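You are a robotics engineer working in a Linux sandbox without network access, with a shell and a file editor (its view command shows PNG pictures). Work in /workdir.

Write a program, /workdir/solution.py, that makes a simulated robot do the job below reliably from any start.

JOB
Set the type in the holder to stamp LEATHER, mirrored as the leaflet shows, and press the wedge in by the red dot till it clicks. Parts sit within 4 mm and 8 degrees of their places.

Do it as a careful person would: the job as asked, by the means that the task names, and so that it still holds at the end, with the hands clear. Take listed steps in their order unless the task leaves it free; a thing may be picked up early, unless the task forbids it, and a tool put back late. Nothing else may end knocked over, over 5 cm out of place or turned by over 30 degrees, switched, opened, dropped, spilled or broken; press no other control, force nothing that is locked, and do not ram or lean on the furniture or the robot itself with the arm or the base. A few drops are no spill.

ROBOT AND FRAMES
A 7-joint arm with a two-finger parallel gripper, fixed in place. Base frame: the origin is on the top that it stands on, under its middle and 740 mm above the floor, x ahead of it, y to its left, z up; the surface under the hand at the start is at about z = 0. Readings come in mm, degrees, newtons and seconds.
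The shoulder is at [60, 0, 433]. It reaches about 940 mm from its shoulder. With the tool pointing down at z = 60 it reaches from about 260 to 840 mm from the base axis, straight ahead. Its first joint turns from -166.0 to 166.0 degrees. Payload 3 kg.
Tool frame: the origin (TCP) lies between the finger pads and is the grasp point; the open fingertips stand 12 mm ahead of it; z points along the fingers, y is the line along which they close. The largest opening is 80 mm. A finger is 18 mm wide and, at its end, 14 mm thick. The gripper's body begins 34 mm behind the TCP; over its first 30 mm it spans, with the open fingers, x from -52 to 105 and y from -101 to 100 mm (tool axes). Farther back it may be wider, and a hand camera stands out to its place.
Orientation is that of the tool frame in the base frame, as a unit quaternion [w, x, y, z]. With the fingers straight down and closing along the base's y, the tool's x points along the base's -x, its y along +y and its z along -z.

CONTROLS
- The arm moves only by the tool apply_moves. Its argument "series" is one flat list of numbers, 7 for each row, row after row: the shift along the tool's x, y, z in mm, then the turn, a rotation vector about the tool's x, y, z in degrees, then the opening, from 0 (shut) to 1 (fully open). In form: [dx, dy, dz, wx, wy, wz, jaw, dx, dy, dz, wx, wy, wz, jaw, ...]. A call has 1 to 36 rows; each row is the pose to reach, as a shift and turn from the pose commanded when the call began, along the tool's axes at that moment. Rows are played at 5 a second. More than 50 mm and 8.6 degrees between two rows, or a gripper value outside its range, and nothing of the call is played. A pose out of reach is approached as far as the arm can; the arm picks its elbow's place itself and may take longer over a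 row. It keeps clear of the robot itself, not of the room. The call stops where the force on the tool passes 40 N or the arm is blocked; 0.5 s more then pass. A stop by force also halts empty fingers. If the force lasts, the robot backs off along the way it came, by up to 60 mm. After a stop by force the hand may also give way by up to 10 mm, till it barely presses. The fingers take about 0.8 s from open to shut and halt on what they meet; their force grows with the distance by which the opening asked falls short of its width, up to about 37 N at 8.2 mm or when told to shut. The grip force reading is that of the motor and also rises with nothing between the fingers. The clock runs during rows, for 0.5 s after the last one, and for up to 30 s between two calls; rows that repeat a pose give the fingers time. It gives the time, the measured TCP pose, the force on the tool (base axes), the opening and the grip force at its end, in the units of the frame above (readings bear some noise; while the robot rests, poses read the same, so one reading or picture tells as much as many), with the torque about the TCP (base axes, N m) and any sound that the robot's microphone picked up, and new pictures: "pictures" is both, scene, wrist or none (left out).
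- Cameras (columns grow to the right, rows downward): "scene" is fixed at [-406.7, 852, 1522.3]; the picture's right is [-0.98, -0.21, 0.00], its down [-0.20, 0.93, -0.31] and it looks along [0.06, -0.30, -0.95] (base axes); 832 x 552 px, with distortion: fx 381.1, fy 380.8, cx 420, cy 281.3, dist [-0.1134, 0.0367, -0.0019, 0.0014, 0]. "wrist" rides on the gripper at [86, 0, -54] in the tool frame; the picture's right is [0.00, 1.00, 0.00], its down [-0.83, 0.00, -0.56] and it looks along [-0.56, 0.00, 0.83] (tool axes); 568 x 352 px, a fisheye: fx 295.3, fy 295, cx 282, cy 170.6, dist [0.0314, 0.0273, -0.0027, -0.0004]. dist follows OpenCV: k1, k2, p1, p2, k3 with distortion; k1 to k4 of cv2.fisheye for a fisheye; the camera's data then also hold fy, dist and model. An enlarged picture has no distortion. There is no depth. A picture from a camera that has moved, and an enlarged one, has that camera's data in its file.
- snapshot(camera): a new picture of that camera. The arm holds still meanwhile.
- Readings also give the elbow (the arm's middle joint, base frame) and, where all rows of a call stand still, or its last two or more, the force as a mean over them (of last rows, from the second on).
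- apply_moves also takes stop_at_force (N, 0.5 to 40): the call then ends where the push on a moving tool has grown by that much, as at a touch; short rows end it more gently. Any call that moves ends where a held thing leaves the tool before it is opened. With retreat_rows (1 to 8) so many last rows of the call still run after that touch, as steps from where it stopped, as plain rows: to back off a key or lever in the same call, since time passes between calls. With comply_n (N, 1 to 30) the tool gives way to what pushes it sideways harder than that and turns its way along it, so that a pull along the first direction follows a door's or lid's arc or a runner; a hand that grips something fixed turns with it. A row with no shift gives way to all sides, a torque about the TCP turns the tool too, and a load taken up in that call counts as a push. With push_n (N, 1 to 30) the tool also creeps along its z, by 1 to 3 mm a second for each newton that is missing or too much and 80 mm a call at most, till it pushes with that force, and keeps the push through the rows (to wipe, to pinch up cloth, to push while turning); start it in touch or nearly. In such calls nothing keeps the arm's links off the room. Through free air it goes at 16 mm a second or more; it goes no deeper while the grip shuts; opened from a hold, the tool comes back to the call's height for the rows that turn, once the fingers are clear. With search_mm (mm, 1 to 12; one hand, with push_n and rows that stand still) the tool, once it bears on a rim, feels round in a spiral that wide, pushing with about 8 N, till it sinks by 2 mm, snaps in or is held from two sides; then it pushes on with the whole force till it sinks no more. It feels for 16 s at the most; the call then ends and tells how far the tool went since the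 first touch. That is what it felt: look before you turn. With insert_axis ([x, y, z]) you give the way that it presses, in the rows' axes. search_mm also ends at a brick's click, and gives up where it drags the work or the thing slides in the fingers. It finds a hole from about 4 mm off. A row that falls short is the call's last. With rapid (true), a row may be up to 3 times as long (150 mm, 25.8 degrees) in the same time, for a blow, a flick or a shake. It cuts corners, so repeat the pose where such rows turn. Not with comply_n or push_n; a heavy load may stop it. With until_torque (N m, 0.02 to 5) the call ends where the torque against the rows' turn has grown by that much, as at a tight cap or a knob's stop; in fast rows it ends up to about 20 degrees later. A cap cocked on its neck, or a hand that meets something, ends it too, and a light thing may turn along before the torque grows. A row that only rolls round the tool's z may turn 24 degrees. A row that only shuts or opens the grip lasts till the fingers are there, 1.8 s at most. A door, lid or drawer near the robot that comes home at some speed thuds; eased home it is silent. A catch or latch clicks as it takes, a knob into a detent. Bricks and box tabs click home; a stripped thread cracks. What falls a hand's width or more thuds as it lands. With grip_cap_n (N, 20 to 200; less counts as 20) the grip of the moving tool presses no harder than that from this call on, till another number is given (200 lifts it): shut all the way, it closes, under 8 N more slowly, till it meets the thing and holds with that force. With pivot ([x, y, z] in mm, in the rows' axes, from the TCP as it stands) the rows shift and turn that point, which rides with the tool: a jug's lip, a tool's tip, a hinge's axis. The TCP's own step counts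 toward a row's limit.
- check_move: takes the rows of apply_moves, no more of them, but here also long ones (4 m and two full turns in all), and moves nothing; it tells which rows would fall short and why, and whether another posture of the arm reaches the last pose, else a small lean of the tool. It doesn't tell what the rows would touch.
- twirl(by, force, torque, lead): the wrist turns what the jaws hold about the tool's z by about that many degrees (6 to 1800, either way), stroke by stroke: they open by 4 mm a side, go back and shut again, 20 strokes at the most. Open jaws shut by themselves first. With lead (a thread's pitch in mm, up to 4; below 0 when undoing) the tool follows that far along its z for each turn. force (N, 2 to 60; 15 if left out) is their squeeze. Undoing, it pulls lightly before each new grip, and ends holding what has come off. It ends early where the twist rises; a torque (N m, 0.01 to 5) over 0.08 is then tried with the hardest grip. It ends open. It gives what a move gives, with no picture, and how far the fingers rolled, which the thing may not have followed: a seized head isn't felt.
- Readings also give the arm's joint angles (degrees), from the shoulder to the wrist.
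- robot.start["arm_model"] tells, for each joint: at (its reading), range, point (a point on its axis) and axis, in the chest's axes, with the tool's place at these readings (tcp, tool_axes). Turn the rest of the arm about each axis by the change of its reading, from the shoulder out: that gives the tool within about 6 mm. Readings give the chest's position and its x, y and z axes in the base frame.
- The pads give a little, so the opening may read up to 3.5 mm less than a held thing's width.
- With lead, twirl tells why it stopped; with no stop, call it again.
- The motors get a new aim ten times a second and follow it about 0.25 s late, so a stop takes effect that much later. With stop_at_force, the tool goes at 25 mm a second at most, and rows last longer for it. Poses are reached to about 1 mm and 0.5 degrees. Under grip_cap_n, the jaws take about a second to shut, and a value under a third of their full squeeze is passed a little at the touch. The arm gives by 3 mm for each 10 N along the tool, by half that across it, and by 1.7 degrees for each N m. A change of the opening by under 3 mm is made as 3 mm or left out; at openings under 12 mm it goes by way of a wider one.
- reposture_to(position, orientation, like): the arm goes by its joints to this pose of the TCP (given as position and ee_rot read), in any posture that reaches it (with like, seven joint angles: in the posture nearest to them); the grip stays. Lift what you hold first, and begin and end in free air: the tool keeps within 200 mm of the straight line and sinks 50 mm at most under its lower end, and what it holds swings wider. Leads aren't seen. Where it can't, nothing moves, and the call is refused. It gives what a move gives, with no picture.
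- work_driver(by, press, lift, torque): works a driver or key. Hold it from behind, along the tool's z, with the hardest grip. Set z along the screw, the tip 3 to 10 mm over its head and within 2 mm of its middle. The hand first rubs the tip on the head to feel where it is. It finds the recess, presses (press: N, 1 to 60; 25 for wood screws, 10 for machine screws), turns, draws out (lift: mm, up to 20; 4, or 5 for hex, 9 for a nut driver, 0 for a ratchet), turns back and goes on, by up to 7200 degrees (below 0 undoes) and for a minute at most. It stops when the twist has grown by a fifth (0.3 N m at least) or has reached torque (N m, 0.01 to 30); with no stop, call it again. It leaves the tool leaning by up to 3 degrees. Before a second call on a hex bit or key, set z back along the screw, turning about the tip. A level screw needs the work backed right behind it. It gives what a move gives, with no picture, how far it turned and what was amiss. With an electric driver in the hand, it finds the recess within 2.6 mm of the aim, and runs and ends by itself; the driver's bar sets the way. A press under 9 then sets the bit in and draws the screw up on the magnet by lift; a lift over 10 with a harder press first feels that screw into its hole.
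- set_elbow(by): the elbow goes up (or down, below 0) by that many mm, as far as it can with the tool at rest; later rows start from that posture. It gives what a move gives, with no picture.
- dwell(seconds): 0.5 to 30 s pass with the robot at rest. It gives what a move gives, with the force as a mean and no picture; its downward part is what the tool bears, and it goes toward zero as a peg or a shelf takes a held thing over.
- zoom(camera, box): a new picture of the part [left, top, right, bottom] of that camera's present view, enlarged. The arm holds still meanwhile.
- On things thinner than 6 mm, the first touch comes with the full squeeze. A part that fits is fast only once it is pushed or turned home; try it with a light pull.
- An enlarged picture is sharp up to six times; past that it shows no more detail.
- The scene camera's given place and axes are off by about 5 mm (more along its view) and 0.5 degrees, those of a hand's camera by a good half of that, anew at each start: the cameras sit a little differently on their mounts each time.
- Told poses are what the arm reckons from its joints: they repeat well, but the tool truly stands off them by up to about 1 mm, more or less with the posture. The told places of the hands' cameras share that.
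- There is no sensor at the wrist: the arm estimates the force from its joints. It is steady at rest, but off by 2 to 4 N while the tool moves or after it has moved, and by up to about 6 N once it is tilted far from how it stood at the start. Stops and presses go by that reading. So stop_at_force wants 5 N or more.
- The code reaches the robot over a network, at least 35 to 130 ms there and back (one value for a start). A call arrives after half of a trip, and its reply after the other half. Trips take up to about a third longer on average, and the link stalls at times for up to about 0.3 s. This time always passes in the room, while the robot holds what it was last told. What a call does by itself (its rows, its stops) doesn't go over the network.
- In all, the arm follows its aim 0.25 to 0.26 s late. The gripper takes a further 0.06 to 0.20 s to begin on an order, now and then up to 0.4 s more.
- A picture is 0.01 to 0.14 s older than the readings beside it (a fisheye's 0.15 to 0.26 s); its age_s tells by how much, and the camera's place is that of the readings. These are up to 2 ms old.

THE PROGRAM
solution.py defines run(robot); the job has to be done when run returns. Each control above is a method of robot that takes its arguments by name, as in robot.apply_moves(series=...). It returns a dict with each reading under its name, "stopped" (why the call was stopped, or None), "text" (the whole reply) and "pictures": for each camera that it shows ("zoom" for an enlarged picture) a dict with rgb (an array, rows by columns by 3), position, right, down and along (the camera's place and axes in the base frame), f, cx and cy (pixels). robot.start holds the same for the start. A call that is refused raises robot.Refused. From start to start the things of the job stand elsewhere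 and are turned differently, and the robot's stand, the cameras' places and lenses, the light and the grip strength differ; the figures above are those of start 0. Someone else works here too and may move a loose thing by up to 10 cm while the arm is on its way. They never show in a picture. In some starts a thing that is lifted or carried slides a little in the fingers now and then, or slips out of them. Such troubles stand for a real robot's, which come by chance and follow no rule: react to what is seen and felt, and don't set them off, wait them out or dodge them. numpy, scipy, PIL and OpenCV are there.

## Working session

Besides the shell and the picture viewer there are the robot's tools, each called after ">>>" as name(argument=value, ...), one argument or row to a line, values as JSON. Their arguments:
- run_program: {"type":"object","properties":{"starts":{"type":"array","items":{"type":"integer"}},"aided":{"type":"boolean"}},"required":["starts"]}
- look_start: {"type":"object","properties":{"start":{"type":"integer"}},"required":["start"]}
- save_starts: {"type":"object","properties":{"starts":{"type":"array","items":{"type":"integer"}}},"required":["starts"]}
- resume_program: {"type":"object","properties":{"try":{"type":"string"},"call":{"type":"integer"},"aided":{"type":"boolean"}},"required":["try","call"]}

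Start 0 reads:
t: 0.0
position: [474.0, -186.2, 352.0]
ee_rot: [0.0, 0.001, 1.0, 0.001]
ft_force: [0.0, 0.0, 0.0]
moment: [0.0, 0.0, 0.0]
gripper_width: 79.9
grip_force: 0.2
joint angles: [24.4, -14.5, -48.4, 142.0, -14.4, 48.7, -13.4]
elbow: [62.0, -66.9, 753.0]
chest position: [-0.0, -0.1, 432.8]
chest axes: [[1.0, -0.0002, 0.0], [0.0002, 1.0, 0.0], [0.0, 0.0, 1.0]]
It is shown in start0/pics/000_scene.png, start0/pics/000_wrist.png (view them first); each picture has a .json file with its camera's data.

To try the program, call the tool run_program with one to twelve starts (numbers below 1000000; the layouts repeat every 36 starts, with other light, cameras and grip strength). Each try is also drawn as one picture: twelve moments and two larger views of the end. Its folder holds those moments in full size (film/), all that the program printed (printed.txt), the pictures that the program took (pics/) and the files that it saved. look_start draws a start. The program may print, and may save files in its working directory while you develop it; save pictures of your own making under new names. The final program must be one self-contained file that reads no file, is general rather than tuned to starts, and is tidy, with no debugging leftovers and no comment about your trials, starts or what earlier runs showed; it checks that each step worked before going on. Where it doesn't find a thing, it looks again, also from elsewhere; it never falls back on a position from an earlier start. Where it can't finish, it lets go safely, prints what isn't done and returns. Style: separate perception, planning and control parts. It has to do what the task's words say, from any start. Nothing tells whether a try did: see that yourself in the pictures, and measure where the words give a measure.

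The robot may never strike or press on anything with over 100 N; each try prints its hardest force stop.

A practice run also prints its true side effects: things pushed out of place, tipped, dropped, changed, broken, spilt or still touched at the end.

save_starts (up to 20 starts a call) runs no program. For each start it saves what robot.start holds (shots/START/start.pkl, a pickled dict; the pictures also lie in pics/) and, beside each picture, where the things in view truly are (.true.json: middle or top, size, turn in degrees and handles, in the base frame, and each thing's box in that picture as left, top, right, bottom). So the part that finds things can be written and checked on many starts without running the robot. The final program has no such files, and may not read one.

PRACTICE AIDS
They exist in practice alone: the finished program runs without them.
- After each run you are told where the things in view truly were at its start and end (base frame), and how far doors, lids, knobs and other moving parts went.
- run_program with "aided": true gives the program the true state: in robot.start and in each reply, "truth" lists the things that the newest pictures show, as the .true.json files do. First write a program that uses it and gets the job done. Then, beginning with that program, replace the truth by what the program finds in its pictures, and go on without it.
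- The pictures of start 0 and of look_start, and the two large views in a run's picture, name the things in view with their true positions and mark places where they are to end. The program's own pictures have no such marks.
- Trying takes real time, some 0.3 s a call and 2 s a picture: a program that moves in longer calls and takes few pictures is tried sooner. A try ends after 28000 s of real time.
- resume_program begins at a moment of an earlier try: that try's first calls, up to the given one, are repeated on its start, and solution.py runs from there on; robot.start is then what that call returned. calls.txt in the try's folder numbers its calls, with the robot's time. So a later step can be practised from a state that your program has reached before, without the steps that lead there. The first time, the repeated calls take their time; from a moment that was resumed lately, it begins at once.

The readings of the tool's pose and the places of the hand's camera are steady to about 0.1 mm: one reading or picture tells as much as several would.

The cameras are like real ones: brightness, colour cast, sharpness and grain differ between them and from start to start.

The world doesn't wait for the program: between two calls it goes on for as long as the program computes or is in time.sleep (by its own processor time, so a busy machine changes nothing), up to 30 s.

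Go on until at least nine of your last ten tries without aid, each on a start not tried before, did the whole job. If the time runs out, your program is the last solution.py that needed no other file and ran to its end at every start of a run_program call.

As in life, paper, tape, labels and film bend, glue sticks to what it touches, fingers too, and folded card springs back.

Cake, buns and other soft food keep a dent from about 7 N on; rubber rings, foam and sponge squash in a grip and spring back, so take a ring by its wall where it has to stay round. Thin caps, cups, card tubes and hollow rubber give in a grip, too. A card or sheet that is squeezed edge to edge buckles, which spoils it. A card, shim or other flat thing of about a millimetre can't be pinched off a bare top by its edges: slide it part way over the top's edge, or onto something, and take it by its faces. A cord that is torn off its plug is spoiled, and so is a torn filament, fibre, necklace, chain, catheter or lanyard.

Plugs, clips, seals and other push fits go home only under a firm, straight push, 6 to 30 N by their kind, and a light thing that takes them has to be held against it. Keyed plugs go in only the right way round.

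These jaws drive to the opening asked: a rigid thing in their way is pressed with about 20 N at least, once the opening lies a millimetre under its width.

```bash
cd /workdir; ls -laR . | head -50; cat start0/pics/*.json; nproc; python3 -c "import cv2, scipy, numpy; print(cv2.__version__, scipy.__version__, numpy.__version__)"
```

```text
.:
total 16
drwxr-xr-x  4 agent agent 4096 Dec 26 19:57 .
drwxr-xr-x 22 root  root  4096 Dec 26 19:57 ..
drwxr-xr-x  2 agent agent 4096 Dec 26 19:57 pics
drwxr-xr-x  3 agent agent 4096 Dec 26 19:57 start0

./pics:
total 8
drwxr-xr-x 2 agent agent 4096 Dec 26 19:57 .
drwxr-xr-x 4 agent agent 4096 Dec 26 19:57 ..

./start0:
total 12
drwxr-xr-x 3 agent agent 4096 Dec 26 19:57 .
drwxr-xr-x 4 agent agent 4096 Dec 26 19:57 ..
drwxr-xr-x 2 agent agent 4096 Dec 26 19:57 pics

./start0/pics:
total 840
drwxr-xr-x 2 agent agent   4096 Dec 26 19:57 .
drwxr-xr-x 3 agent agent   4096 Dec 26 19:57 ..
-rw-r--r-- 1 agent agent    277 Jan  1  1970 000_scene.json
-rw-r--r-- 1 agent agent 572315 Jan  1  1970 000_scene.png
-rw-r--r-- 1 agent agent    268 Jan  1  1970 000_wrist.json
-rw-r--r-- 1 agent agent 267886 Jan  1  1970 000_wrist.png
{"position": [-406.7, 852.0, 1522.3], "right": [-0.9775, -0.2108, 0.0], "down": [-0.2007, 0.9307, -0.3058], "along": [0.0645, -0.2989, -0.9521], "f": 381.1, "cx": 420.0, "cy": 281.3, "fy": 380.8, "dist": [-0.1134, 0.0367, -0.0019, 0.0014, 0], "model": "radial", "age_s": 0.084}{"position": [388.4, -185.8, 406.9], "right": [-0.0001, 1.0, 0.0002], "down": [0.8282, -0.0, 0.5605], "along": [0.5605, 0.0003, -0.8282], "f": 295.3, "cx": 282.0, "cy": 170.6, "fy": 295.0, "dist": [0.0314, 0.0273, -0.0027, -0.0004], "model": "fisheye", "age_s": 0.204}2
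4.12.0 1.16.1 2.3.5
```

View /workdir/start0/pics/000_scene.png

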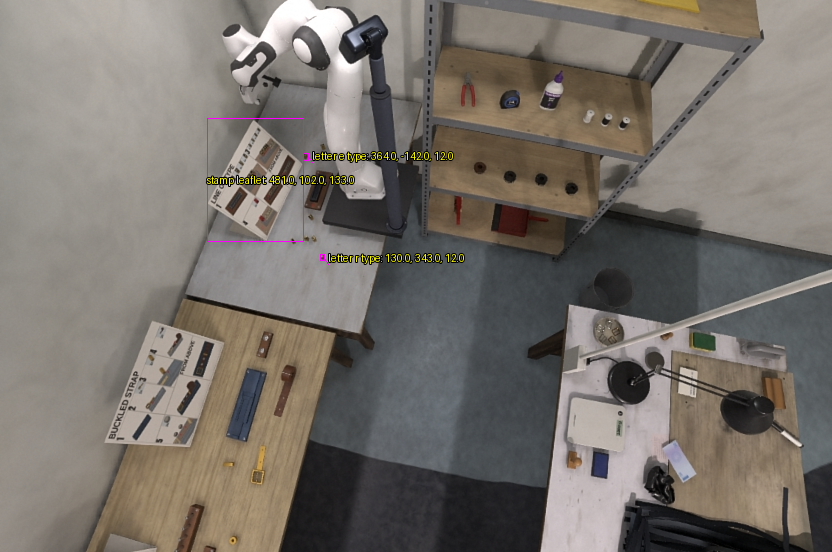

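View /workdir/start0/pics/000_wrist.png

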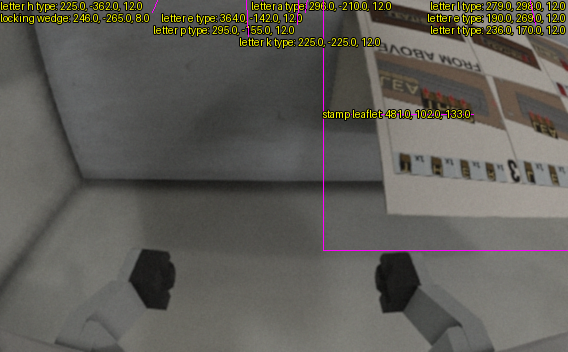

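>>> save_starts(
  starts=[0,1,2,3,4,5,6,7,8,9,10,11,12,13,14,15,16,17,18,19],
)

```text
shots/0: start.pkl, pics/000_scene.true.json, pics/000_wrist.true.json
shots/1: start.pkl, pics/000_scene.true.json, pics/000_wrist.true.json
shots/2: start.pkl, pics/000_scene.true.json, pics/000_wrist.true.json
shots/3: start.pkl, pics/000_scene.true.json, pics/000_wrist.true.json
shots/4: start.pkl, pics/000_scene.true.json, pics/000_wrist.true.json
shots/5: start.pkl, pics/000_scene.true.json, pics/000_wrist.true.json
shots/6: start.pkl, pics/000_scene.true.json, pics/000_wrist.true.json
shots/7: start.pkl, pics/000_scene.true.json, pics/000_wrist.true.json
shots/8: start.pkl, pics/000_scene.true.json, pics/000_wrist.true.json
shots/9: start.pkl, pics/000_scene.true.json, pics/000_wrist.true.json
shots/10: start.pkl, pics/000_scene.true.json, pics/000_wrist.true.json
shots/11: start.pkl, pics/000_scene.true.json, pics/000_wrist.true.json
shots/12: start.pkl, pics/000_scene.true.json, pics/000_wrist.true.json
shots/13: start.pkl, pics/000_scene.true.json, pics/000_wrist.true.json
shots/14: start.pkl, pics/000_scene.true.json, pics/000_wrist.true.json
shots/15: start.pkl, pics/000_scene.true.json, pics/000_wrist.true.json
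shots/16: start.pkl, pics/000_scene.true.json, pics/000_wrist.true.json
shots/17: start.pkl, pics/000_scene.true.json, pics/000_wrist.true.json
shots/18: start.pkl, pics/000_scene.true.json, pics/000_wrist.true.json
shots/19: start.pkl, pics/000_scene.true.json, pics/000_wrist.true.json
```

>>> look_start(
  start=1,
)

```text
t: 0.0
position: [324.7, -360.9, 314.1]
ee_rot: [0.0, 0.0, 1.0, 0.0]
ft_force: [0.0, 0.0, 0.0]
moment: [0.0, 0.0, 0.0]
gripper_width: 80.0
grip_force: 0.0
joint angles: [-52.2, -6.7, -1.6, 145.7, -0.3, 41.1, -53.6]
elbow: [86.0, -37.2, 757.0]
chest position: [-0.1, -0.1, 433.0]
chest axes: [[1.0, 0.0004, 0.0], [-0.0004, 1.0, 0.0], [0.0, 0.0, 1.0]]
pictures: runs/002_start1/pics/000_scene.png, runs/002_start1/pics/000_wrist.png
```

```bash
cd /workdir; ls -R shots/0; cat shots/0/pics/000_scene.true.json; echo; cat shots/0/pics/000_wrist.true.json; echo; python3 -c "
import pickle
s=pickle.load(open('shots/0/start.pkl','rb'))
for k,v in s.items():
    if k!='pictures': print(k, v)
for k,v in s['pictures'].items():
    print(k, {a:(b if a!='rgb' else b.shape) for a,b in v.items()})
"
```

```text
shots/0:
pics
start.pkl

shots/0/pics:
000_scene.json
000_scene.png
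000_scene.true.json
000_wrist.json
000_wrist.png
000_wrist.true.json
{"time_s": 0.0, "things": [{"name": "letter l type", "centre": [279.0, 298.0, 12.0], "size": [12.0, 18.0, 23.0], "yaw": 44.0, "tilt": 0, "foot_top_z": [0.0, 23.0]}, {"name": "letter e type", "centre": [190.0, 269.0, 12.0], "size": [14.0, 18.0, 23.0], "yaw": -145.0, "tilt": 0, "foot_top_z": [0.0, 23.0]}, {"name": "letter a type", "centre": [296.0, -210.0, 12.0], "size": [16.0, 18.0, 23.0], "yaw": -144.0, "tilt": 0, "foot_top_z": [0.0, 23.0]}, {"name": "letter t type", "centre": [236.0, 170.0, 12.0], "size": [14.0, 18.0, 23.0], "yaw": -124.0, "tilt": 0, "foot_top_z": [0.0, 23.0]}, {"name": "letter h type", "centre": [225.0, -362.0, 12.0], "size": [16.0, 18.0, 23.0], "yaw": -167.0, "tilt": 0, "foot_top_z": [0.0, 23.0]}, {"name": "letter e type", "centre": [364.0, -142.0, 12.0], "size": [14.0, 18.0, 23.0], "yaw": 171.0, "tilt": 0, "foot_top_z": [0.0, 23.0], "box": [303, 153, 308, 160]}, {"name": "letter r type", "centre": [130.0, 343.0, 12.0], "size": [15.0, 18.0, 23.0], "yaw": 13.0, "tilt": 0, "foot_top_z": [0.0, 23.0], "box": [320, 254, 324, 260]}, {"name": "locking wedge", "centre": [246.0, -265.0, 8.0], "size": [16.0, 18.0, 21.0], "yaw": 30.0, "tilt": 90, "foot_top_z": [0.0, 16.0]}, {"name": "letter p type", "centre": [295.0, -155.0, 12.0], "size": [14.0, 18.0, 23.0], "yaw": -85.0, "tilt": 0, "foot_top_z": [0.0, 23.0]}, {"name": "stamp leaflet", "centre": [481.0, 102.0, 133.0], "size": [420.0, 193.0, 265.0], "yaw": -95.0, "tilt": 0, "foot_top_z": [0.0, 265.0], "box": [207, 118, 303, 241]}, {"name": "letter k type", "centre": [225.0, -225.0, 12.0], "size": [16.0, 18.0, 23.0], "yaw": -96.0, "tilt": 0, "foot_top_z": [0.0, 23.0]}]}
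{"time_s": 0.0, "things": [{"name": "letter l type", "centre": [279.0, 298.0, 12.0], "size": [12.0, 18.0, 23.0], "yaw": 44.0, "tilt": 0, "foot_top_z": [0.0, 23.0], "box": [573, -39, 601, -9]}, {"name": "letter e type", "centre": [190.0, 269.0, 12.0], "size": [14.0, 18.0, 23.0], "yaw": -145.0, "tilt": 0, "foot_top_z": [0.0, 23.0], "box": [567, -98, 595, -68]}, {"name": "letter a type", "centre": [296.0, -210.0, 12.0], "size": [16.0, 18.0, 23.0], "yaw": -144.0, "tilt": 0, "foot_top_z": [0.0, 23.0], "box": [251, -90, 273, -67]}, {"name": "letter t type", "centre": [236.0, 170.0, 12.0], "size": [14.0, 18.0, 23.0], "yaw": -124.0, "tilt": 0, "foot_top_z": [0.0, 23.0], "box": [517, -94, 554, -57]}, {"name": "letter h type", "centre": [225.0, -362.0, 12.0], "size": [16.0, 18.0, 23.0], "yaw": -167.0, "tilt": 0, "foot_top_z": [0.0, 23.0], "box": [121, -132, 157, -104]}, {"name": "letter e type", "centre": [364.0, -142.0, 12.0], "size": [14.0, 18.0, 23.0], "yaw": 171.0, "tilt": 0, "foot_top_z": [0.0, 23.0], "box": [309, -31, 328, -17]}, {"name": "letter r type", "centre": [130.0, 343.0, 12.0], "size": [15.0, 18.0, 23.0], "yaw": 13.0, "tilt": 0, "foot_top_z": [0.0, 23.0]}, {"name": "locking wedge", "centre": [246.0, -265.0, 8.0], "size": [16.0, 18.0, 21.0], "yaw": 30.0, "tilt": 90, "foot_top_z": [0.0, 16.0], "box": [201, -127, 230, -101]}, {"name": "letter p type", "centre": [295.0, -155.0, 12.0], "size": [14.0, 18.0, 23.0], "yaw": -85.0, "tilt": 0, "foot_top_z": [0.0, 23.0], "box": [301, -88, 316, -69]}, {"name": "stamp leaflet", "centre": [481.0, 102.0, 133.0], "size": [420.0, 193.0, 265.0], "yaw": -95.0, "tilt": 0, "foot_top_z": [0.0, 265.0], "box": [323, -21, 642, 250]}, {"name": "letter k type", "centre": [225.0, -225.0, 12.0], "size": [16.0, 18.0, 23.0], "yaw": -96.0, "tilt":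 0, "foot_top_z": [0.0, 23.0], "box": [239, -144, 258, -122]}]}
stopped None
text t: 0.0
position: [474.0, -186.2, 352.0]
ee_rot: [0.0, 0.001, 1.0, 0.001]
ft_force: [0.0, 0.0, 0.0]
moment: [0.0, 0.0, 0.0]
gripper_width: 79.9
grip_force: 0.2
joint angles: [24.4, -14.5, -48.4, 142.0, -14.4, 48.7, -13.4]
elbow: [62.0, -66.9, 753.0]
chest position: [-0.0, -0.1, 432.8]
chest axes: [[1.0, -0.0002, 0.0], [0.0002, 1.0, 0.0], [0.0, 0.0, 1.0]]
t 0.0
position [474.0, -186.2, 352.0]
ee_rot [0.0, 0.001, 1.0, 0.001]
ft_force [0.0, 0.0, 0.0]
moment [0.0, 0.0, 0.0]
gripper_width 79.9
grip_force 0.2
joint angles [24.4, -14.5, -48.4, 142.0, -14.4, 48.7, -13.4]
elbow [62.0, -66.9, 753.0]
chest position [-0.0, -0.1, 432.8]
chest axes [[1.0, -0.0002, 0.0], [0.0002, 1.0, 0.0], [0.0, 0.0, 1.0]]
arm_model {'at': [24.42, -14.54, -48.4, 142.01, -14.38, 48.7, -13.38], 'range': [[-164.0, 164.0], [-99.0, 99.0], [-164.0, 164.0], [6.0, 174.0], [-164.0, 164.0], [-33.0, 179.0], [-209.0, 119.0]], 'point': [[60.0, 0.0, 0.0], [60.0, 0.0, 0.0], [-12.2, -32.8, 305.9], [61.5, -67.1, 319.7], [388.7, -166.1, 126.1], [388.7, -166.1, 126.1], [474.3, -186.4, 19.1]], 'axis': [[0.0, 0.0, 1.0], [-0.4134, 0.9106, 0.0], [-0.2286, -0.1038, 0.968], [0.3846, 0.9038, 0.1877], [0.7307, -0.1738, -0.6602], [0.2325, 0.9726, 0.0013], [0.0001, 0.0013, -1.0]], 'slides': [False, False, False, False, False, False, False], 'tcp': [474.3, -186.2, -80.9], 'tool_axes': [[-1.0, 0.0011, -0.0001], [0.0011, 1.0, 0.0013], [0.0001, 0.0013, -1.0]]}
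scene {'position': array([-406.7,  852. , 1522.3]), 'right': array([-0.9775, -0.2108,  0.    ]), 'down': array([-0.2007,  0.9307, -0.3058]), 'along': array([ 0.0645, -0.2989, -0.9521]), 'f': 381.1, 'cx': 420.0, 'cy': 281.3, 'fy': 380.8, 'dist': array([-0.1134,  0.0367, -0.0019,  0.0014,  0.    ]), 'model': 'radial', 'age_s': 0.084, 'rgb': (552, 832, 3)}
wrist {'position': array([ 388.4, -185.8,  406.9]), 'right': array([-1.e-04,  1.e+00,  2.e-04]), 'down': array([ 0.8282, -0.    ,  0.5605]), 'along': array([ 5.605e-01,  3.000e-04, -8.282e-01]), 'f': 295.3, 'cx': 282.0, 'cy': 170.6, 'fy': 295.0, 'dist': array([ 0.0314,  0.0273, -0.0027, -0.0004]), 'model': 'fisheye', 'age_s': 0.204, 'rgb': (352, 568, 3)}
```

View /workdir/runs/002_start1/pics/000_scene.png

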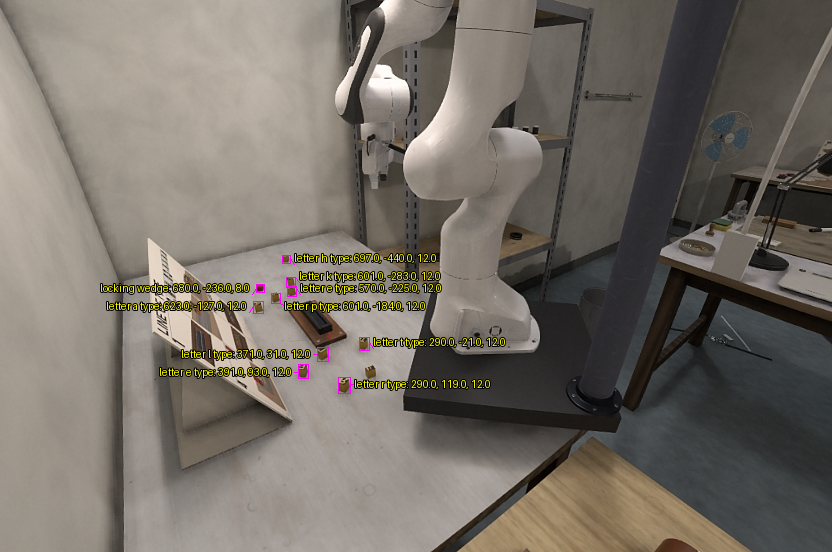

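View /workdir/runs/002_start1/pics/000_wrist.png

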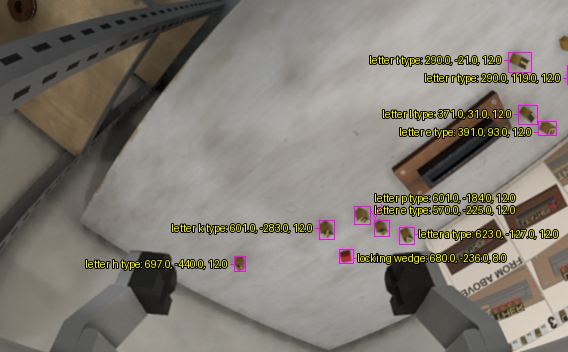

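>>> save_starts(
  starts=[20,21,22,23,24,25,26,27,28,29,30,31,32,33,34,35],
)

```text
shots/20: start.pkl, pics/000_scene.true.json, pics/000_wrist.true.json
shots/21: start.pkl, pics/000_scene.true.json, pics/000_wrist.true.json
shots/22: start.pkl, pics/000_scene.true.json, pics/000_wrist.true.json
shots/23: start.pkl, pics/000_scene.true.json, pics/000_wrist.true.json
shots/24: start.pkl, pics/000_scene.true.json, pics/000_wrist.true.json
shots/25: start.pkl, pics/000_scene.true.json, pics/000_wrist.true.json
shots/26: start.pkl, pics/000_scene.true.json, pics/000_wrist.true.json
shots/27: start.pkl, pics/000_scene.true.json, pics/000_wrist.true.json
shots/28: start.pkl, pics/000_scene.true.json, pics/000_wrist.true.json
shots/29: start.pkl, pics/000_scene.true.json, pics/000_wrist.true.json
shots/30: start.pkl, pics/000_scene.true.json, pics/000_wrist.true.json
shots/31: start.pkl, pics/000_scene.true.json, pics/000_wrist.true.json
shots/32: start.pkl, pics/000_scene.true.json, pics/000_wrist.true.json
shots/33: start.pkl, pics/000_scene.true.json, pics/000_wrist.true.json
shots/34: start.pkl, pics/000_scene.true.json, pics/000_wrist.true.json
shots/35: start.pkl, pics/000_scene.true.json, pics/000_wrist.true.json
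```

```bash
cd /workdir; cat > survey.py <<'E'
import json,pickle,sys,numpy as np
for s in range(36):
    try: st=pickle.load(open(f'shots/{s}/start.pkl','rb'))
    except Exception as e: continue
    th={}
    for c in ('scene','wrist'):
        for t in json.load(open(f'shots/{s}/pics/000_{c}.true.json'))['things']:
            th[(t['name'],tuple(t['centre']))]=t
    print('==',s,st['position'],st['ee_rot'],st['joint angles'], 'scene',st['pictures']['scene']['position'],st['pictures']['scene']['f'], 'wr', st['pictures']['wrist']['f'],st['pictures']['wrist']['model'],st['pictures']['wrist']['rgb'].shape)
    for t in th.values():
        print('   ',t['name'],t['centre'],t['size'],t['yaw'],t['tilt'],t['foot_top_z'],{k:v for k,v in t.items() if k not in('name','centre','size','yaw','tilt','foot_top_z','box')})
E
python3 survey.py | head -150
```

```text
== 0 [474.0, -186.2, 352.0] [0.0, 0.001, 1.0, 0.001] [24.4, -14.5, -48.4, 142.0, -14.4, 48.7, -13.4] scene [-406.7  852.  1522.3] 381.1 wr 295.3 fisheye (352, 568, 3)
    letter l type [279.0, 298.0, 12.0] [12.0, 18.0, 23.0] 44.0 0 [0.0, 23.0] {}
    letter e type [190.0, 269.0, 12.0] [14.0, 18.0, 23.0] -145.0 0 [0.0, 23.0] {}
    letter a type [296.0, -210.0, 12.0] [16.0, 18.0, 23.0] -144.0 0 [0.0, 23.0] {}
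    letter t type [236.0, 170.0, 12.0] [14.0, 18.0, 23.0] -124.0 0 [0.0, 23.0] {}
    letter h type [225.0, -362.0, 12.0] [16.0, 18.0, 23.0] -167.0 0 [0.0, 23.0] {}
    letter e type [364.0, -142.0, 12.0] [14.0, 18.0, 23.0] 171.0 0 [0.0, 23.0] {}
    letter r type [130.0, 343.0, 12.0] [15.0, 18.0, 23.0] 13.0 0 [0.0, 23.0] {}
    locking wedge [246.0, -265.0, 8.0] [16.0, 18.0, 21.0] 30.0 90 [0.0, 16.0] {}
    letter p type [295.0, -155.0, 12.0] [14.0, 18.0, 23.0] -85.0 0 [0.0, 23.0] {}
    stamp leaflet [481.0, 102.0, 133.0] [420.0, 193.0, 265.0] -95.0 0 [0.0, 265.0] {}
    letter k type [225.0, -225.0, 12.0] [16.0, 18.0, 23.0] -96.0 0 [0.0, 23.0] {}
== 1 [324.7, -360.9, 314.1] [0.0, 0.0, 1.0, 0.0] [-52.2, -6.7, -1.6, 145.7, -0.3, 41.1, -53.6] scene [ 50.5 647.  548.3] 375.2 wr 295.3 fisheye (352, 568, 3)
    letter l type [371.0, 31.0, 12.0] [12.0, 18.0, 23.0] 150.0 0 [0.0, 23.0] {}
    letter e type [391.0, 93.0, 12.0] [14.0, 18.0, 23.0] -172.0 0 [0.0, 23.0] {}
    letter a type [623.0, -127.0, 12.0] [16.0, 18.0, 23.0] 130.0 0 [0.0, 23.0] {}
    letter t type [290.0, -21.0, 12.0] [14.0, 18.0, 23.0] -12.0 0 [0.0, 23.0] {}
    letter h type [697.0, -440.0, 12.0] [16.0, 18.0, 23.0] -80.0 0 [0.0, 23.0] {}
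    letter e type [570.0, -225.0, 12.0] [14.0, 18.0, 23.0] -31.0 0 [0.0, 23.0] {}
    letter r type [290.0, 119.0, 12.0] [15.0, 18.0, 23.0] -13.0 0 [0.0, 23.0] {}
    locking wedge [680.0, -236.0, 8.0] [16.0, 18.0, 21.0] -73.0 90 [0.0, 16.0] {}
    letter k type [601.0, -283.0, 12.0] [16.0, 18.0, 23.0] -51.0 0 [0.0, 23.0] {}
    letter p type [601.0, -184.0, 12.0] [14.0, 18.0, 23.0] -40.0 0 [0.0, 23.0] {}
== 2 [348.8, -302.0, 303.6] [0.0, 0.0, 1.0, 0.0] [-46.2, -10.2, -0.1, 151.5, 0.0, 38.8, -46.3] scene [   91.1 -1308.8  1476.8] 457.4 wr 295.3 fisheye (352, 568, 3)
    letter l type [138.0, -195.0, 12.0] [12.0, 18.0, 23.0] 138.0 0 [0.0, 23.0] {}
    letter e type [307.0, -127.0, 12.0] [14.0, 18.0, 23.0] -8.0 0 [0.0, 23.0] {}
    letter a type [617.0, -225.0, 12.0] [16.0, 18.0, 23.0] -92.0 0 [0.0, 23.0] {}
    letter t type [339.0, -301.0, 12.0] [14.0, 18.0, 23.0] 50.0 0 [0.0, 23.0] {}
    letter h type [641.0, -118.0, 12.0] [16.0, 18.0, 23.0] 122.0 0 [0.0, 23.0] {}
    letter e type [577.0, -196.0, 12.0] [14.0, 18.0, 23.0] 29.0 0 [0.0, 23.0] {}
    letter r type [166.0, -274.0, 12.0] [15.0, 18.0, 23.0] 143.0 0 [0.0, 23.0] {}
    locking wedge [667.0, -19.0, 8.0] [16.0, 18.0, 21.0] -145.0 90 [0.0, 16.0] {}
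    letter f type [175.0, -225.0, 12.0] [13.0, 18.0, 23.0] -3.0 0 [0.0, 23.0] {}
    letter p type [605.0, -155.0, 12.0] [14.0, 18.0, 23.0] 5.0 0 [0.0, 23.0] {}
    stamp leaflet [391.0, 71.0, 133.0] [420.0, 193.0, 265.0] 3.0 0 [0.0, 265.0] {}
    letter k type [675.0, -225.0, 12.0] [16.0, 18.0, 23.0] -6.0 0 [0.0, 23.0] {}
== 3 [485.1, -10.2, 296.7] [0.0, 0.0, 1.0, 0.0] [6.0, -8.1, -7.5, 150.4, -1.7, 37.6, -0.1] scene [ 664.7 -331.1 1539.8] 496.4 wr 295.3 fisheye (352, 568, 3)
    letter l type [184.0, 418.0, 12.0] [12.0, 18.0, 23.0] -44.0 0 [0.0, 23.0] {}
    letter e type [337.0, 284.0, 12.0] [14.0, 18.0, 23.0] 73.0 0 [0.0, 23.0] {}
    letter a type [611.0, 299.0, 12.0] [16.0, 18.0, 23.0] -70.0 0 [0.0, 23.0] {}
    letter t type [386.0, 330.0, 12.0] [14.0, 18.0, 23.0] 135.0 0 [0.0, 23.0] {}
    letter h type [815.0, 134.0, 12.0] [16.0, 18.0, 23.0] 154.0 0 [0.0, 23.0] {}
    letter e type [507.0, 135.0, 12.0] [14.0, 18.0, 23.0] -160.0 0 [0.0, 23.0] {}
    letter r type [229.0, 326.0, 12.0] [15.0, 18.0, 23.0] -15.0 0 [0.0, 23.0] {}
    locking wedge [791.0, 315.0, 8.0] [16.0, 18.0, 21.0] 143.0 90 [0.0, 16.0] {}
    letter k type [725.0, 225.0, 12.0] [16.0, 18.0, 23.0] -6.0 0 [0.0, 23.0] {}
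== 4 [489.5, 272.5, 290.2] [0.0, 0.0, 1.0, 0.0] [30.7, 5.4, 1.7, 135.0, -0.3, 39.6, 32.6] scene [ 430.8 -593.  1522.1] 473.9 wr 295.3 fisheye (352, 568, 3)
    letter l type [283.0, 300.0, 12.0] [12.0, 18.0, 23.0] 38.0 0 [0.0, 23.0] {}
    letter e type [322.0, 391.0, 12.0] [14.0, 18.0, 23.0] 160.0 0 [0.0, 23.0] {}
    letter a type [617.0, 280.0, 12.0] [16.0, 18.0, 23.0] -87.0 0 [0.0, 23.0] {}
    letter t type [456.0, 355.0, 12.0] [14.0, 18.0, 23.0] 171.0 0 [0.0, 23.0] {}
    letter h type [740.0, 37.0, 12.0] [16.0, 18.0, 23.0] -162.0 0 [0.0, 23.0] {}
    letter e type [558.0, 46.0, 12.0] [14.0, 18.0, 23.0] 8.0 0 [0.0, 23.0] {}
    letter r type [163.0, 344.0, 12.0] [15.0, 18.0, 23.0] -20.0 0 [0.0, 23.0] {}
    locking wedge [691.0, 135.0, 8.0] [16.0, 18.0, 21.0] 105.0 90 [0.0, 16.0] {}
    letter p type [655.0, 295.0, 12.0] [14.0, 18.0, 23.0] 5.0 0 [0.0, 23.0] {}
    stamp leaflet [587.0, 527.0, 133.0] [420.0, 193.0, 265.0] -11.0 0 [0.0, 265.0] {}
    letter k type [725.0, 225.0, 12.0] [16.0, 18.0, 23.0] -6.0 0 [0.0, 23.0] {}
    letter f type [225.0, 225.0, 12.0] [13.0, 18.0, 23.0] -3.0 0 [0.0, 23.0] {}
== 5 [435.9, 350.9, 320.3] [0.0, -0.002, 1.0, -0.001] [42.8, 3.0, 0.3, 132.7, -0.1, 44.4, 43.0] scene [ 322.8 -765.9 1518.3] 496.4 wr 295.3 fisheye (352, 568, 3)
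    letter l type [166.0, 383.0, 12.0] [12.0, 18.0, 23.0] 22.0 0 [0.0, 23.0] {}
    letter e type [282.0, 301.0, 12.0] [14.0, 18.0, 23.0] 151.0 0 [0.0, 23.0] {}
    letter a type [833.0, 257.0, 12.0] [16.0, 18.0, 23.0] -25.0 0 [0.0, 23.0] {}
    letter t type [270.0, 130.0, 12.0] [14.0, 18.0, 23.0] 153.0 0 [0.0, 23.0] {}
    letter h type [720.0, 316.0, 12.0] [16.0, 18.0, 23.0] 152.0 0 [0.0, 23.0] {}
    letter e type [640.0, 157.0, 12.0] [14.0, 18.0, 23.0] 5.0 0 [0.0, 23.0] {}
    letter r type [232.0, 275.0, 12.0] [15.0, 18.0, 23.0] -140.0 0 [0.0, 23.0] {}
    locking wedge [763.0, 332.0, 8.0] [16.0, 18.0, 21.0] 84.0 90 [0.0, 16.0] {}
    stamp leaflet [440.0, 472.0, 133.0] [420.0, 193.0, 265.0] -3.0 0 [0.0, 265.0] {}
    letter p type [655.0, 295.0, 12.0] [14.0, 18.0, 23.0] 5.0 0 [0.0, 23.0] {}
    letter f type [225.0, 225.0, 12.0] [13.0, 18.0, 23.0] -3.0 0 [0.0, 23.0] {}
    letter k type [725.0, 225.0, 12.0] [16.0, 18.0, 23.0] -6.0 0 [0.0, 23.0] {}
== 6 [483.3, -43.7, 324.2] [0.0, 0.0, 1.0, 0.0] [1.9, -11.7, -7.9, 149.2, -2.4, 42.4, -4.2] scene [-147.8 -419.6 1584.8] 513.0 wr 295.3 fisheye (352, 568, 3)
    letter l type [428.0, 75.0, 12.0] [12.0, 18.0, 23.0] 100.0 0 [0.0, 23.0] {}
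    letter e type [408.0, -58.0, 12.0] [14.0, 18.0, 23.0] 163.0 0 [0.0, 23.0] {}
    letter a type [655.0, -315.0, 12.0] [16.0, 18.0, 23.0] 114.0 0 [0.0, 23.0] {}
    letter t type [345.0, -108.0, 12.0] [14.0, 18.0, 23.0] -9.0 0 [0.0, 23.0] {}
    letter h type [711.0, -315.0, 12.0] [16.0, 18.0, 23.0] -103.0 0 [0.0, 23.0] {}
    letter e type [449.0, -242.0, 12.0] [14.0, 18.0, 23.0] -12.0 0 [0.0, 23.0] {}
    letter r type [345.0, 83.0, 12.0] [15.0, 18.0, 23.0] -78.0 0 [0.0, 23.0] {}
    locking wedge [705.0, -203.0, 8.0] [16.0, 18.0, 21.0] -108.0 90 [0.0, 16.0] {}
    letter f type [318.0, 0.0, 12.0] [13.0, 18.0, 23.0] -48.0 0 [0.0, 23.0] {}
    stamp leaflet [775.0, -57.0, 133.0] [420.0, 193.0, 265.0] -38.0 0 [0.0, 265.0] {}
    letter p type [672.0, -254.0, 12.0] [14.0, 18.0, 23.0] -40.0 0 [0.0, 23.0] {}
== 7 [512.5, 222.9, 322.5] [0.0, 0.001, 1.0, 0.002] [25.7, 1.3, 0.5, 134.6, 0.3, 44.1, 26.1] scene [  26.1 -595.6 1588.1] 479.3 wr 295.3 fisheye (352, 568, 3)
    letter l type [256.0, 82.0, 12.0] [12.0, 18.0, 23.0] 62.0 0 [0.0, 23.0] {}
    letter e type [399.0, -76.0, 12.0] [14.0, 18.0, 23.0] -77.0 0 [0.0, 23.0] {}
    letter a type [787.0, -296.0, 12.0] [16.0, 18.0, 23.0] 115.0 0 [0.0, 23.0] {}
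    letter t type [469.0, 61.0, 12.0] [14.0, 18.0, 23.0] 55.0 0 [0.0, 23.0] {}
    letter h type [513.0, -500.0, 12.0] [16.0, 18.0, 23.0] -173.0 0 [0.0, 23.0] {}
    letter e type [658.0, -202.0, 12.0] [14.0, 18.0, 23.0] -161.0 0 [0.0, 23.0] {}
    letter r type [340.0, 37.0, 12.0] [15.0, 18.0, 23.0] -131.0 0 [0.0, 23.0] {}
    locking wedge [592.0, -345.0, 8.0] [16.0, 18.0, 21.0] -126.0 90 [0.0, 16.0] {}
    stamp leaflet [685.0, 66.0, 133.0] [420.0, 193.0, 265.0] -47.0 0 [0.0, 265.0] {}
    letter f type [318.0, 0.0, 12.0] [13.0, 18.0, 23.0] -48.0 0 [0.0, 23.0] {}
== 8 [484.2, -33.3, 288.2] [0.002, 0.0, 1.0, -0.001] [16.8, -7.4, -21.8, 150.8, -4.8, 36.0, -1.0] scene [-134.4 -647.8 1571.8] 491.6 wr 295.3 fisheye (352, 568, 3)
    letter l type [464.0, 14.0, 12.0] [12.0, 18.0, 23.0] -165.0 0 [0.0, 23.0] {}
    letter e type [437.0, -42.0, 12.0] [14.0, 18.0, 23.0] 60.0 0 [0.0, 23.0] {}
    letter a type [695.0, -307.0, 12.0] [16.0, 18.0, 23.0] 41.0 0 [0.0, 23.0] {}
    letter t type [412.0, -185.0, 12.0] [14.0, 18.0, 23.0] -87.0 0 [0.0, 23.0] {}
    letter h type [604.0, -470.0, 12.0] [16.0, 18.0, 23.0] -49.0 0 [0.0, 23.0] {}
    letter e type [665.0, -199.0, 12.0] [14.0, 18.0, 23.0] 136.0 0 [0.0, 23.0] {}
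    letter r type [260.0, 110.0, 12.0] [15.0, 18.0, 23.0] 37.0 0 [0.0, 23.0] {}
    locking wedge [666.0, -466.0, 8.0] [16.0, 18.0, 21.0] -77.0 90 [0.0, 16.0] {}
    stamp leaflet [633.0, 86.0, 133.0] [420.0, 193.0, 265.0] -31.0 0 [0.0, 265.0] {}
    letter f type [318.0, 0.0, 12.0] [13.0, 18.0, 23.0] -48.0 0 [0.0, 23.0] {}
    letter p type [672.0, -254.0, 12.0] [14.0, 18.0, 23.0] -40.0 0 [0.0, 23.0] {}
== 9 [286.0, -465.6, 333.4] [0.0, 0.001, 1.0, 0.0] [-62.6, 2.3, -1.5, 131.3, 0.1, 46.4, -64.1] scene [ 277.  -717.2 1539.7] 534.2 wr 295.3 fisheye (352, 568, 3)
    letter l type [362.0, 63.0, 12.0] [12.0, 18.0, 23.0] 130.0 0 [0.0, 23.0] {}
    letter e type [461.0, -69.0, 12.0] [14.0, 18.0, 23.0] 133.0 0 [0.0, 23.0] {}
    letter a type [609.0, -456.0, 12.0] [16.0, 18.0, 23.0] 78.0 0 [0.0, 23.0] {}
    letter t type [370.0, 6.0, 12.0] [14.0, 18.0, 23.0] -55.0 0 [0.0, 23.0] {}
    letter h type [727.0, -478.0, 12.0] [16.0, 18.0, 23.0] -25.0 0 [0.0, 23.0] {}
    letter e type [652.0, -212.0, 12.0] [14.0, 18.0, 23.0] -101.0 0 [0.0, 23.0] {}
    letter r type [340.0, 114.0, 12.0] [15.0, 18.0, 23.0] 148.0 0 [0.0, 23.0] {}
    locking wedge [751.0, -330.0, 8.0] [16.0, 18.0, 21.0] -73.0 90 [0.0, 16.0] {}
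== 10 [179.9, 385.2, 290.1] [0.0, 0.0, 1.0, 0.0] [71.0, -10.7, 1.8, 154.6, 0.6, 36.1, 72.3] scene [ 402.  -720.3 1527.5] 481.3 wr 295.3 fisheye (352, 568, 3)
    letter l type [228.0, 239.0, 12.0] [12.0, 18.0, 23.0] 57.0 0 [0.0, 23.0] {}
    letter e type [330.0, 282.0, 12.0] [14.0, 18.0, 23.0] -153.0 0 [0.0, 23.0] {}
    letter a type [675.0, 254.0, 12.0] [16.0, 18.0, 23.0] 142.0 0 [0.0, 23.0] {}
    letter t type [282.0, 190.0, 12.0] [14.0, 18.0, 23.0] 171.0 0 [0.0, 23.0] {}
    letter h type [642.0, 141.0, 12.0] [16.0, 18.0, 23.0] 96.0 0 [0.0, 23.0] {}
    letter e type [546.0, 124.0, 12.0] [14.0, 18.0, 23.0] 110.0 0 [0.0, 23.0] {}
    letter r type [146.0, 323.0, 12.0] [15.0, 18.0, 23.0] -39.0 0 [0.0, 23.0] {}
    locking wedge [759.0, 252.0, 8.0] [16.0, 18.0, 21.0] -57.0 90 [0.0, 16.0] {}
    stamp leaflet [448.0, 445.0, 133.0] [420.0, 193.0, 265.0] 10.0 0 [0.0, 265.0] {}
    letter f type [175.0, 175.0, 12.0] [13.0, 18.0, 23.0] -3.0 0 [0.0, 23.0] {}
== 11 [434.2, -215.9, 340.0] [0.002, -0.002, 1.0, 0.0] [16.1, -17.6, -46.6, 146.7, -17.4, 46.8, -17.2] scene [  97.3 -915.  1559.3] 308.0 wr 295.3 fisheye (352, 568, 3)
    letter l type [167.0, -194.0, 12.0] [12.0, 18.0, 23.0] -29.0 0 [0.0, 23.0] {}
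    letter e type [299.0, -201.0, 12.0] [14.0, 18.0, 23.0] 75.0 0 [0.0, 23.0] {}
    letter a type [650.0, -183.0, 12.0] [16.0, 18.0, 23.0] 100.0 0 [0.0, 23.0] {}
    letter t type [365.0, -244.0, 12.0] [14.0, 18.0, 23.0] -35.0 0 [0.0, 23.0] {}
    letter h type [683.0, -338.0, 12.0] [16.0, 18.0, 23.0] -76.0 0 [0.0, 23.0] {}
    letter e type [574.0, -396.0, 12.0] [14.0, 18.0, 23.0] -165.0 0 [0.0, 23.0] {}
    letter r type [181.0, -282.0, 12.0] [15.0, 18.0, 23.0] 105.0 0 [0.0, 23.0] {}
    locking wedge [710.0, -116.0, 8.0] [16.0, 18.0, 21.0] -119.0 90 [0.0, 16.0] {}
    stamp leaflet [483.0, 75.0, 133.0] [420.0, 193.0, 265.0] 16.0 0 [0.0, 265.0] {}
    letter f type [225.0, -175.0, 12.0] [13.0, 18.0, 23.0] -3.0 0 [0.0, 23.0] {}
    letter p type [655.0, -105.0, 12.0] [14.0, 18.0, 23.0] 5.0 0 [0.0, 23.0] {}
    letter k type [725.0, -175.0, 12.0] [16.0, 18.0, 23.0] -6.0 0 [0.0, 23.0] {}
== 12 [330.3, -433.4, 250.6] [0.0, 0.0, 1.0, 0.0] [-56.9, 10.5, -1.1, 135.3, 0.3, 34.3, -58.3] scene [ 249.  -729.3 1555.7] 485.4 wr 295.3 fisheye (352, 568, 3)
    letter l type [370.0, 75.0, 12.0] [12.0, 18.0, 23.0] -136.0 0 [0.0, 23.0] {}
    letter e type [444.0, 16.0, 12.0] [14.0, 18.0, 23.0] 135.0 0 [0.0, 23.0] {}
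    letter a type [747.0, -270.0, 12.0] [16.0, 18.0, 23.0] -92.0 0 [0.0, 23.0] {}
    letter t type [371.0, 13.0, 12.0] [14.0, 18.0, 23.0] -139.0 0 [0.0, 23.0] {}
    letter h type [790.0, -401.0, 12.0] [16.0, 18.0, 23.0] 177.0 0 [0.0, 23.0] {}
    letter e type [639.0, -270.0, 12.0] [14.0, 18.0, 23.0] -129.0 0 [0.0, 23.0] {}
    letter r type [283.0, -19.0, 12.0] [15.0, 18.0, 23.0] 105.0 0 [0.0, 23.0] {}
    locking wedge [813.0, -307.0, 8.0] [16.0, 18.0, 21.0] -152.0 90 [0.0, 16.0] {}
    letter k type [672.0, -354.0, 12.0] [16.0, 18.0, 23.0] -51.0 0 [0.0, 23.0] {}Traceback (most recent call last):
  File "/workdir/survey.py", line 11, in <module>
    print('   ',t['name'],t['centre'],t['size'],t['yaw'],t['tilt'],t['foot_top_z'],{k:v for k,v in t.items() if k not in('name','centre','size','yaw','tilt','foot_top_z','box')})
    ~~~~~^^^^^^^^^^^^^^^^^^^^^^^^^^^^^^^^^^^^^^^^^^^^^^^^^^^^^^^^^^^^^^^^^^^^^^^^^^^^^^^^^^^^^^^^^^^^^^^^^^^^^^^^^^^^^^^^^^^^^^^^^^^^^^^^^^^^^^^^^^^^^^^^^^^^^^^^^^^^^^^^^^^^^^^^^
BrokenPipeError: [Errno 32] Broken pipe
```

```bash
cd /workdir; python3 survey.py > survey.txt; grep -E '^==' survey.txt | cut -c1-200; grep -E 'leaflet' survey.txt | wc -l; awk '/letter|wedge/{print $1,$2,$3}' survey.txt | sort | uniq -c | sort -rn | head -20
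cat > solution.py <<'E'
import numpy as np, pickle
from scipy.spatial.transform import Rotation as Rot
def quat(R):
    q=Rot.from_matrix(R).as_quat(); return [q[3],q[0],q[1],q[2]]
def down(yaw):
    return Rot.from_euler('z',yaw,degrees=True).as_matrix()@np.diag([-1.,1,-1])
def run(robot):
    r=robot.reposture_to(position=[330,-150,400],orientation=quat(down(0)))
    print(r['text'])
    r=robot.reposture_to(position=[310,100,400],orientation=quat(down(0)))
    print(r['text'])
    r=robot.snapshot(camera='wrist'); print(r['text'])
    r=robot.zoom(camera='wrist',box=[120,20,450,260]); print(r['text'])
    print({k:(v if k!='rgb' else v.shape) for k,v in r['pictures']['zoom'].items()})
    for b in ([150,30,290,140],[280,30,420,140],[150,120,290,230],[280,120,420,230]):
        r=robot.zoom(camera='wrist',box=b)
        print({k:(v if k!='rgb' else v.shape) for k,v in r['pictures']['zoom'].items()})
    r=robot.zoom(camera='scene',box=[200,110,400,280]); print(r['text'])
E
```

```text
== 0 [474.0, -186.2, 352.0] [0.0, 0.001, 1.0, 0.001] [24.4, -14.5, -48.4, 142.0, -14.4, 48.7, -13.4] scene [-406.7  852.  1522.3] 381.1 wr 295.3 fisheye (352, 568, 3)
== 1 [324.7, -360.9, 314.1] [0.0, 0.0, 1.0, 0.0] [-52.2, -6.7, -1.6, 145.7, -0.3, 41.1, -53.6] scene [ 50.5 647.  548.3] 375.2 wr 295.3 fisheye (352, 568, 3)
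== 2 [348.8, -302.0, 303.6] [0.0, 0.0, 1.0, 0.0] [-46.2, -10.2, -0.1, 151.5, 0.0, 38.8, -46.3] scene [   91.1 -1308.8  1476.8] 457.4 wr 295.3 fisheye (352, 568, 3)
== 3 [485.1, -10.2, 296.7] [0.0, 0.0, 1.0, 0.0] [6.0, -8.1, -7.5, 150.4, -1.7, 37.6, -0.1] scene [ 664.7 -331.1 1539.8] 496.4 wr 295.3 fisheye (352, 568, 3)
== 4 [489.5, 272.5, 290.2] [0.0, 0.0, 1.0, 0.0] [30.7, 5.4, 1.7, 135.0, -0.3, 39.6, 32.6] scene [ 430.8 -593.  1522.1] 473.9 wr 295.3 fisheye (352, 568, 3)
== 5 [435.9, 350.9, 320.3] [0.0, -0.002, 1.0, -0.001] [42.8, 3.0, 0.3, 132.7, -0.1, 44.4, 43.0] scene [ 322.8 -765.9 1518.3] 496.4 wr 295.3 fisheye (352, 568, 3)
== 6 [483.3, -43.7, 324.2] [0.0, 0.0, 1.0, 0.0] [1.9, -11.7, -7.9, 149.2, -2.4, 42.4, -4.2] scene [-147.8 -419.6 1584.8] 513.0 wr 295.3 fisheye (352, 568, 3)
== 7 [512.5, 222.9, 322.5] [0.0, 0.001, 1.0, 0.002] [25.7, 1.3, 0.5, 134.6, 0.3, 44.1, 26.1] scene [  26.1 -595.6 1588.1] 479.3 wr 295.3 fisheye (352, 568, 3)
== 8 [484.2, -33.3, 288.2] [0.002, 0.0, 1.0, -0.001] [16.8, -7.4, -21.8, 150.8, -4.8, 36.0, -1.0] scene [-134.4 -647.8 1571.8] 491.6 wr 295.3 fisheye (352, 568, 3)
== 9 [286.0, -465.6, 333.4] [0.0, 0.001, 1.0, 0.0] [-62.6, 2.3, -1.5, 131.3, 0.1, 46.4, -64.1] scene [ 277.  -717.2 1539.7] 534.2 wr 295.3 fisheye (352, 568, 3)
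== 10 [179.9, 385.2, 290.1] [0.0, 0.0, 1.0, 0.0] [71.0, -10.7, 1.8, 154.6, 0.6, 36.1, 72.3] scene [ 402.  -720.3 1527.5] 481.3 wr 295.3 fisheye (352, 568, 3)
== 11 [434.2, -215.9, 340.0] [0.002, -0.002, 1.0, 0.0] [16.1, -17.6, -46.6, 146.7, -17.4, 46.8, -17.2] scene [  97.3 -915.  1559.3] 308.0 wr 295.3 fisheye (352, 568, 3)
== 12 [330.3, -433.4, 250.6] [0.0, 0.0, 1.0, 0.0] [-56.9, 10.5, -1.1, 135.3, 0.3, 34.3, -58.3] scene [ 249.  -729.3 1555.7] 485.4 wr 295.3 fisheye (352, 568, 3)
== 13 [323.8, -263.4, 310.4] [0.0, 0.0, 1.0, 0.0] [-44.6, -19.0, -0.4, 159.1, -0.2, 40.0, -44.9] scene [-586.9 -881.6 1535. ] 462.2 wr 295.3 fisheye (352, 568, 3)
== 14 [485.2, -279.0, 257.7] [0.0, 0.0, 1.0, 0.0] [-53.1, 9.8, 19.5, 135.6, -5.7, 35.3, -29.2] scene [  -4.7 -600.3 1577.2] 454.5 wr 295.3 fisheye (352, 568, 3)
== 15 [220.7, -432.0, 305.4] [0.0, 0.0, 1.0, 0.0] [-69.5, -3.5, -0.1, 143.5, 0.0, 40.0, -69.6] scene [ 727.  -825.  1507.1] 532.5 wr 295.3 fisheye (352, 568, 3)
== 16 [475.6, 295.2, 341.3] [0.0, 0.0, 1.0, 0.0] [34.8, 0.2, 0.6, 132.6, 0.0, 47.2, 35.4] scene [ 464.6 -638.4 1553.9] 464.0 wr 295.3 fisheye (352, 568, 3)
== 17 [466.0, -134.7, 322.7] [0.0, 0.0, 1.0, 0.001] [14.1, -13.0, -33.1, 148.6, -10.3, 42.8, -10.7] scene [-431.8 -740.6 1525.6] 487.0 wr 295.3 fisheye (352, 568, 3)
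== 18 [-19.5, -417.8, 341.9] [0.0, -0.001, 1.0, -0.001] [-100.7, -13.6, 0.0, 148.2, 0.0, 45.3, -100.9] scene [-417.4 -354.9 1591.2] 507.9 wr 295.3 fisheye (352, 568, 3)
== 19 [-132.8, -502.3, 261.5] [0.0, 0.001, 1.0, -0.001] [-108.9, 12.8, -2.1, 129.7, 0.8, 37.4, -111.4] scene [-300.  -500.4 1564.1] 522.6 wr 295.3 fisheye (352, 568, 3)
== 20 [546.6, -115.1, 256.0] [0.001, 0.001, 1.0, 0.001] [-29.7, 8.6, 16.1, 137.4, -4.1, 34.3, -10.3] scene [ 264.9 -882.6 1554.7] 476.2 wr 295.3 fisheye (352, 568, 3)
== 21 [507.9, -234.3, 267.2] [0.0, 0.0, 1.0, 0.001] [-70.1, 10.4, 41.9, 135.8, -11.5, 37.0, -19.4] scene [-489.8 -722.6 1576.8] 448.0 wr 295.3 fisheye (352, 568, 3)
== 22 [224.1, -332.1, 314.5] [0.0, 0.0, 1.0, 0.0] [-62.5, -20.1, -1.3, 159.2, -0.7, 40.8, -63.2] scene [-331.  -830.1 1514. ] 496.6 wr 295.3 fisheye (352, 568, 3)
== 23 [454.7, 251.6, 317.2] [0.0, 0.0, 1.0, 0.0] [31.4, -3.8, 1.1, 141.7, 0.1, 42.1, 32.4] scene [ 164.8 -770.2 1544.7] 525.2 wr 295.3 fisheye (352, 568, 3)
== 24 [405.1, -267.3, 304.2] [0.0, 0.0, 1.0, 0.0] [-35.7, -7.3, -2.1, 148.1, -0.4, 39.1, -37.5] scene [-488.4 -424.4 1563.1] 468.1 wr 295.3 fisheye (352, 568, 3)
== 25 [263.7, -471.0, 290.3] [-0.001, 0.001, 1.0, -0.001] [-65.4, 6.0, -1.2, 134.0, 0.1, 39.9, -66.5] scene [398.  648.1 547.7] 370.4 wr 295.3 fisheye (352, 568, 3)
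== 26 [416.0, -203.1, 329.2] [0.0, -0.001, 1.0, 0.0] [-28.4, -14.8, -1.3, 151.6, -0.5, 43.3, -29.4] scene [  50.8 -497.   548.4] 419.9 wr 295.3 fisheye (352, 568, 3)
== 27 [187.1, 526.3, 263.5] [0.0, 0.0, 1.0, 0.0] [76.7, 13.1, -0.3, 128.9, 0.1, 38.0, 76.3] scene [ 718.    -4.2 1578.1] 502.5 wr 295.3 fisheye (352, 568, 3)
== 28 [249.8, -340.8, 312.4] [0.0, -0.001, 1.0, 0.001] [-60.7, -16.1, -0.2, 155.9, 0.0, 40.3, -61.0] scene [ 369.6 -691.3 1600.6] 489.2 wr 295.3 fisheye (352, 568, 3)
== 29 [513.1, 11.6, 327.4] [0.0, 0.0, 1.0, 0.0] [0.6, -7.3, 0.8, 143.9, 0.2, 43.4, 1.3] scene [-235.8 -637.6 1569.3] 503.5 wr 295.3 fisheye (352, 568, 3)
== 30 [428.2, -101.1, 274.8] [-0.001, 0.0, 1.0, 0.0] [-15.3, -11.8, -0.1, 158.9, -0.1, 33.0, -15.3] scene [-465.2 -507.3 1536.3] 484.3 wr 295.3 fisheye (352, 568, 3)
== 31 [517.1, 213.3, 284.4] [0.0, 0.0, 1.0, 0.0] [23.9, 5.5, 1.1, 135.9, -0.1, 38.7, 25.1] scene [ -991.7 -1022.2   895. ] 481.5 wr 295.3 fisheye (352, 568, 3)
== 32 [307.3, 374.9, 298.1] [-0.001, 0.001, 1.0, 0.0] [53.3, -4.4, 3.3, 145.9, 0.5, 38.6, 56.3] scene [ 702.7  560.1 1521.3] 530.4 wr 295.3 fisheye (352, 568, 3)
== 33 [400.1, -344.5, 323.8] [0.0, 0.0, 1.0, 0.0] [-44.5, -2.0, -0.9, 138.4, 0.0, 43.6, -45.3] scene [-141.8 -611.2 1584.5] 482.3 wr 295.3 fisheye (352, 568, 3)
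== 34 [506.1, 239.0, 310.5] [0.0, 0.0, 1.0, 0.0] [28.3, 2.8, -0.1, 134.7, 0.0, 42.6, 28.2] scene [  46.3 -733.6 1522.4] 324.9 wr 295.3 fisheye (352, 568, 3)
== 35 [411.0, -256.7, 350.7] [-0.001, 0.003, 1.0, 0.0] [14.5, -19.9, -50.7, 145.2, -20.2, 49.6, -20.7] scene [  82.  -775.6 1517.6] 484.3 wr 295.3 fisheye (352, 568, 3)
23
     71 letter e type
     36 letter t type
     36 letter r type
     36 letter l type
     36 letter h type
     36 letter a type
     24 letter p type
     22 letter f type
     21 letter k type
      2 locking wedge [705.0,
      1 locking wedge [819.0,
      1 locking wedge [813.0,
      1 locking wedge [808.0,
      1 locking wedge [791.0,
      1 locking wedge [763.0,
      1 locking wedge [759.0,
      1 locking wedge [754.0,
      1 locking wedge [751.0,
      1 locking wedge [734.0,
      1 locking wedge [718.0,
```

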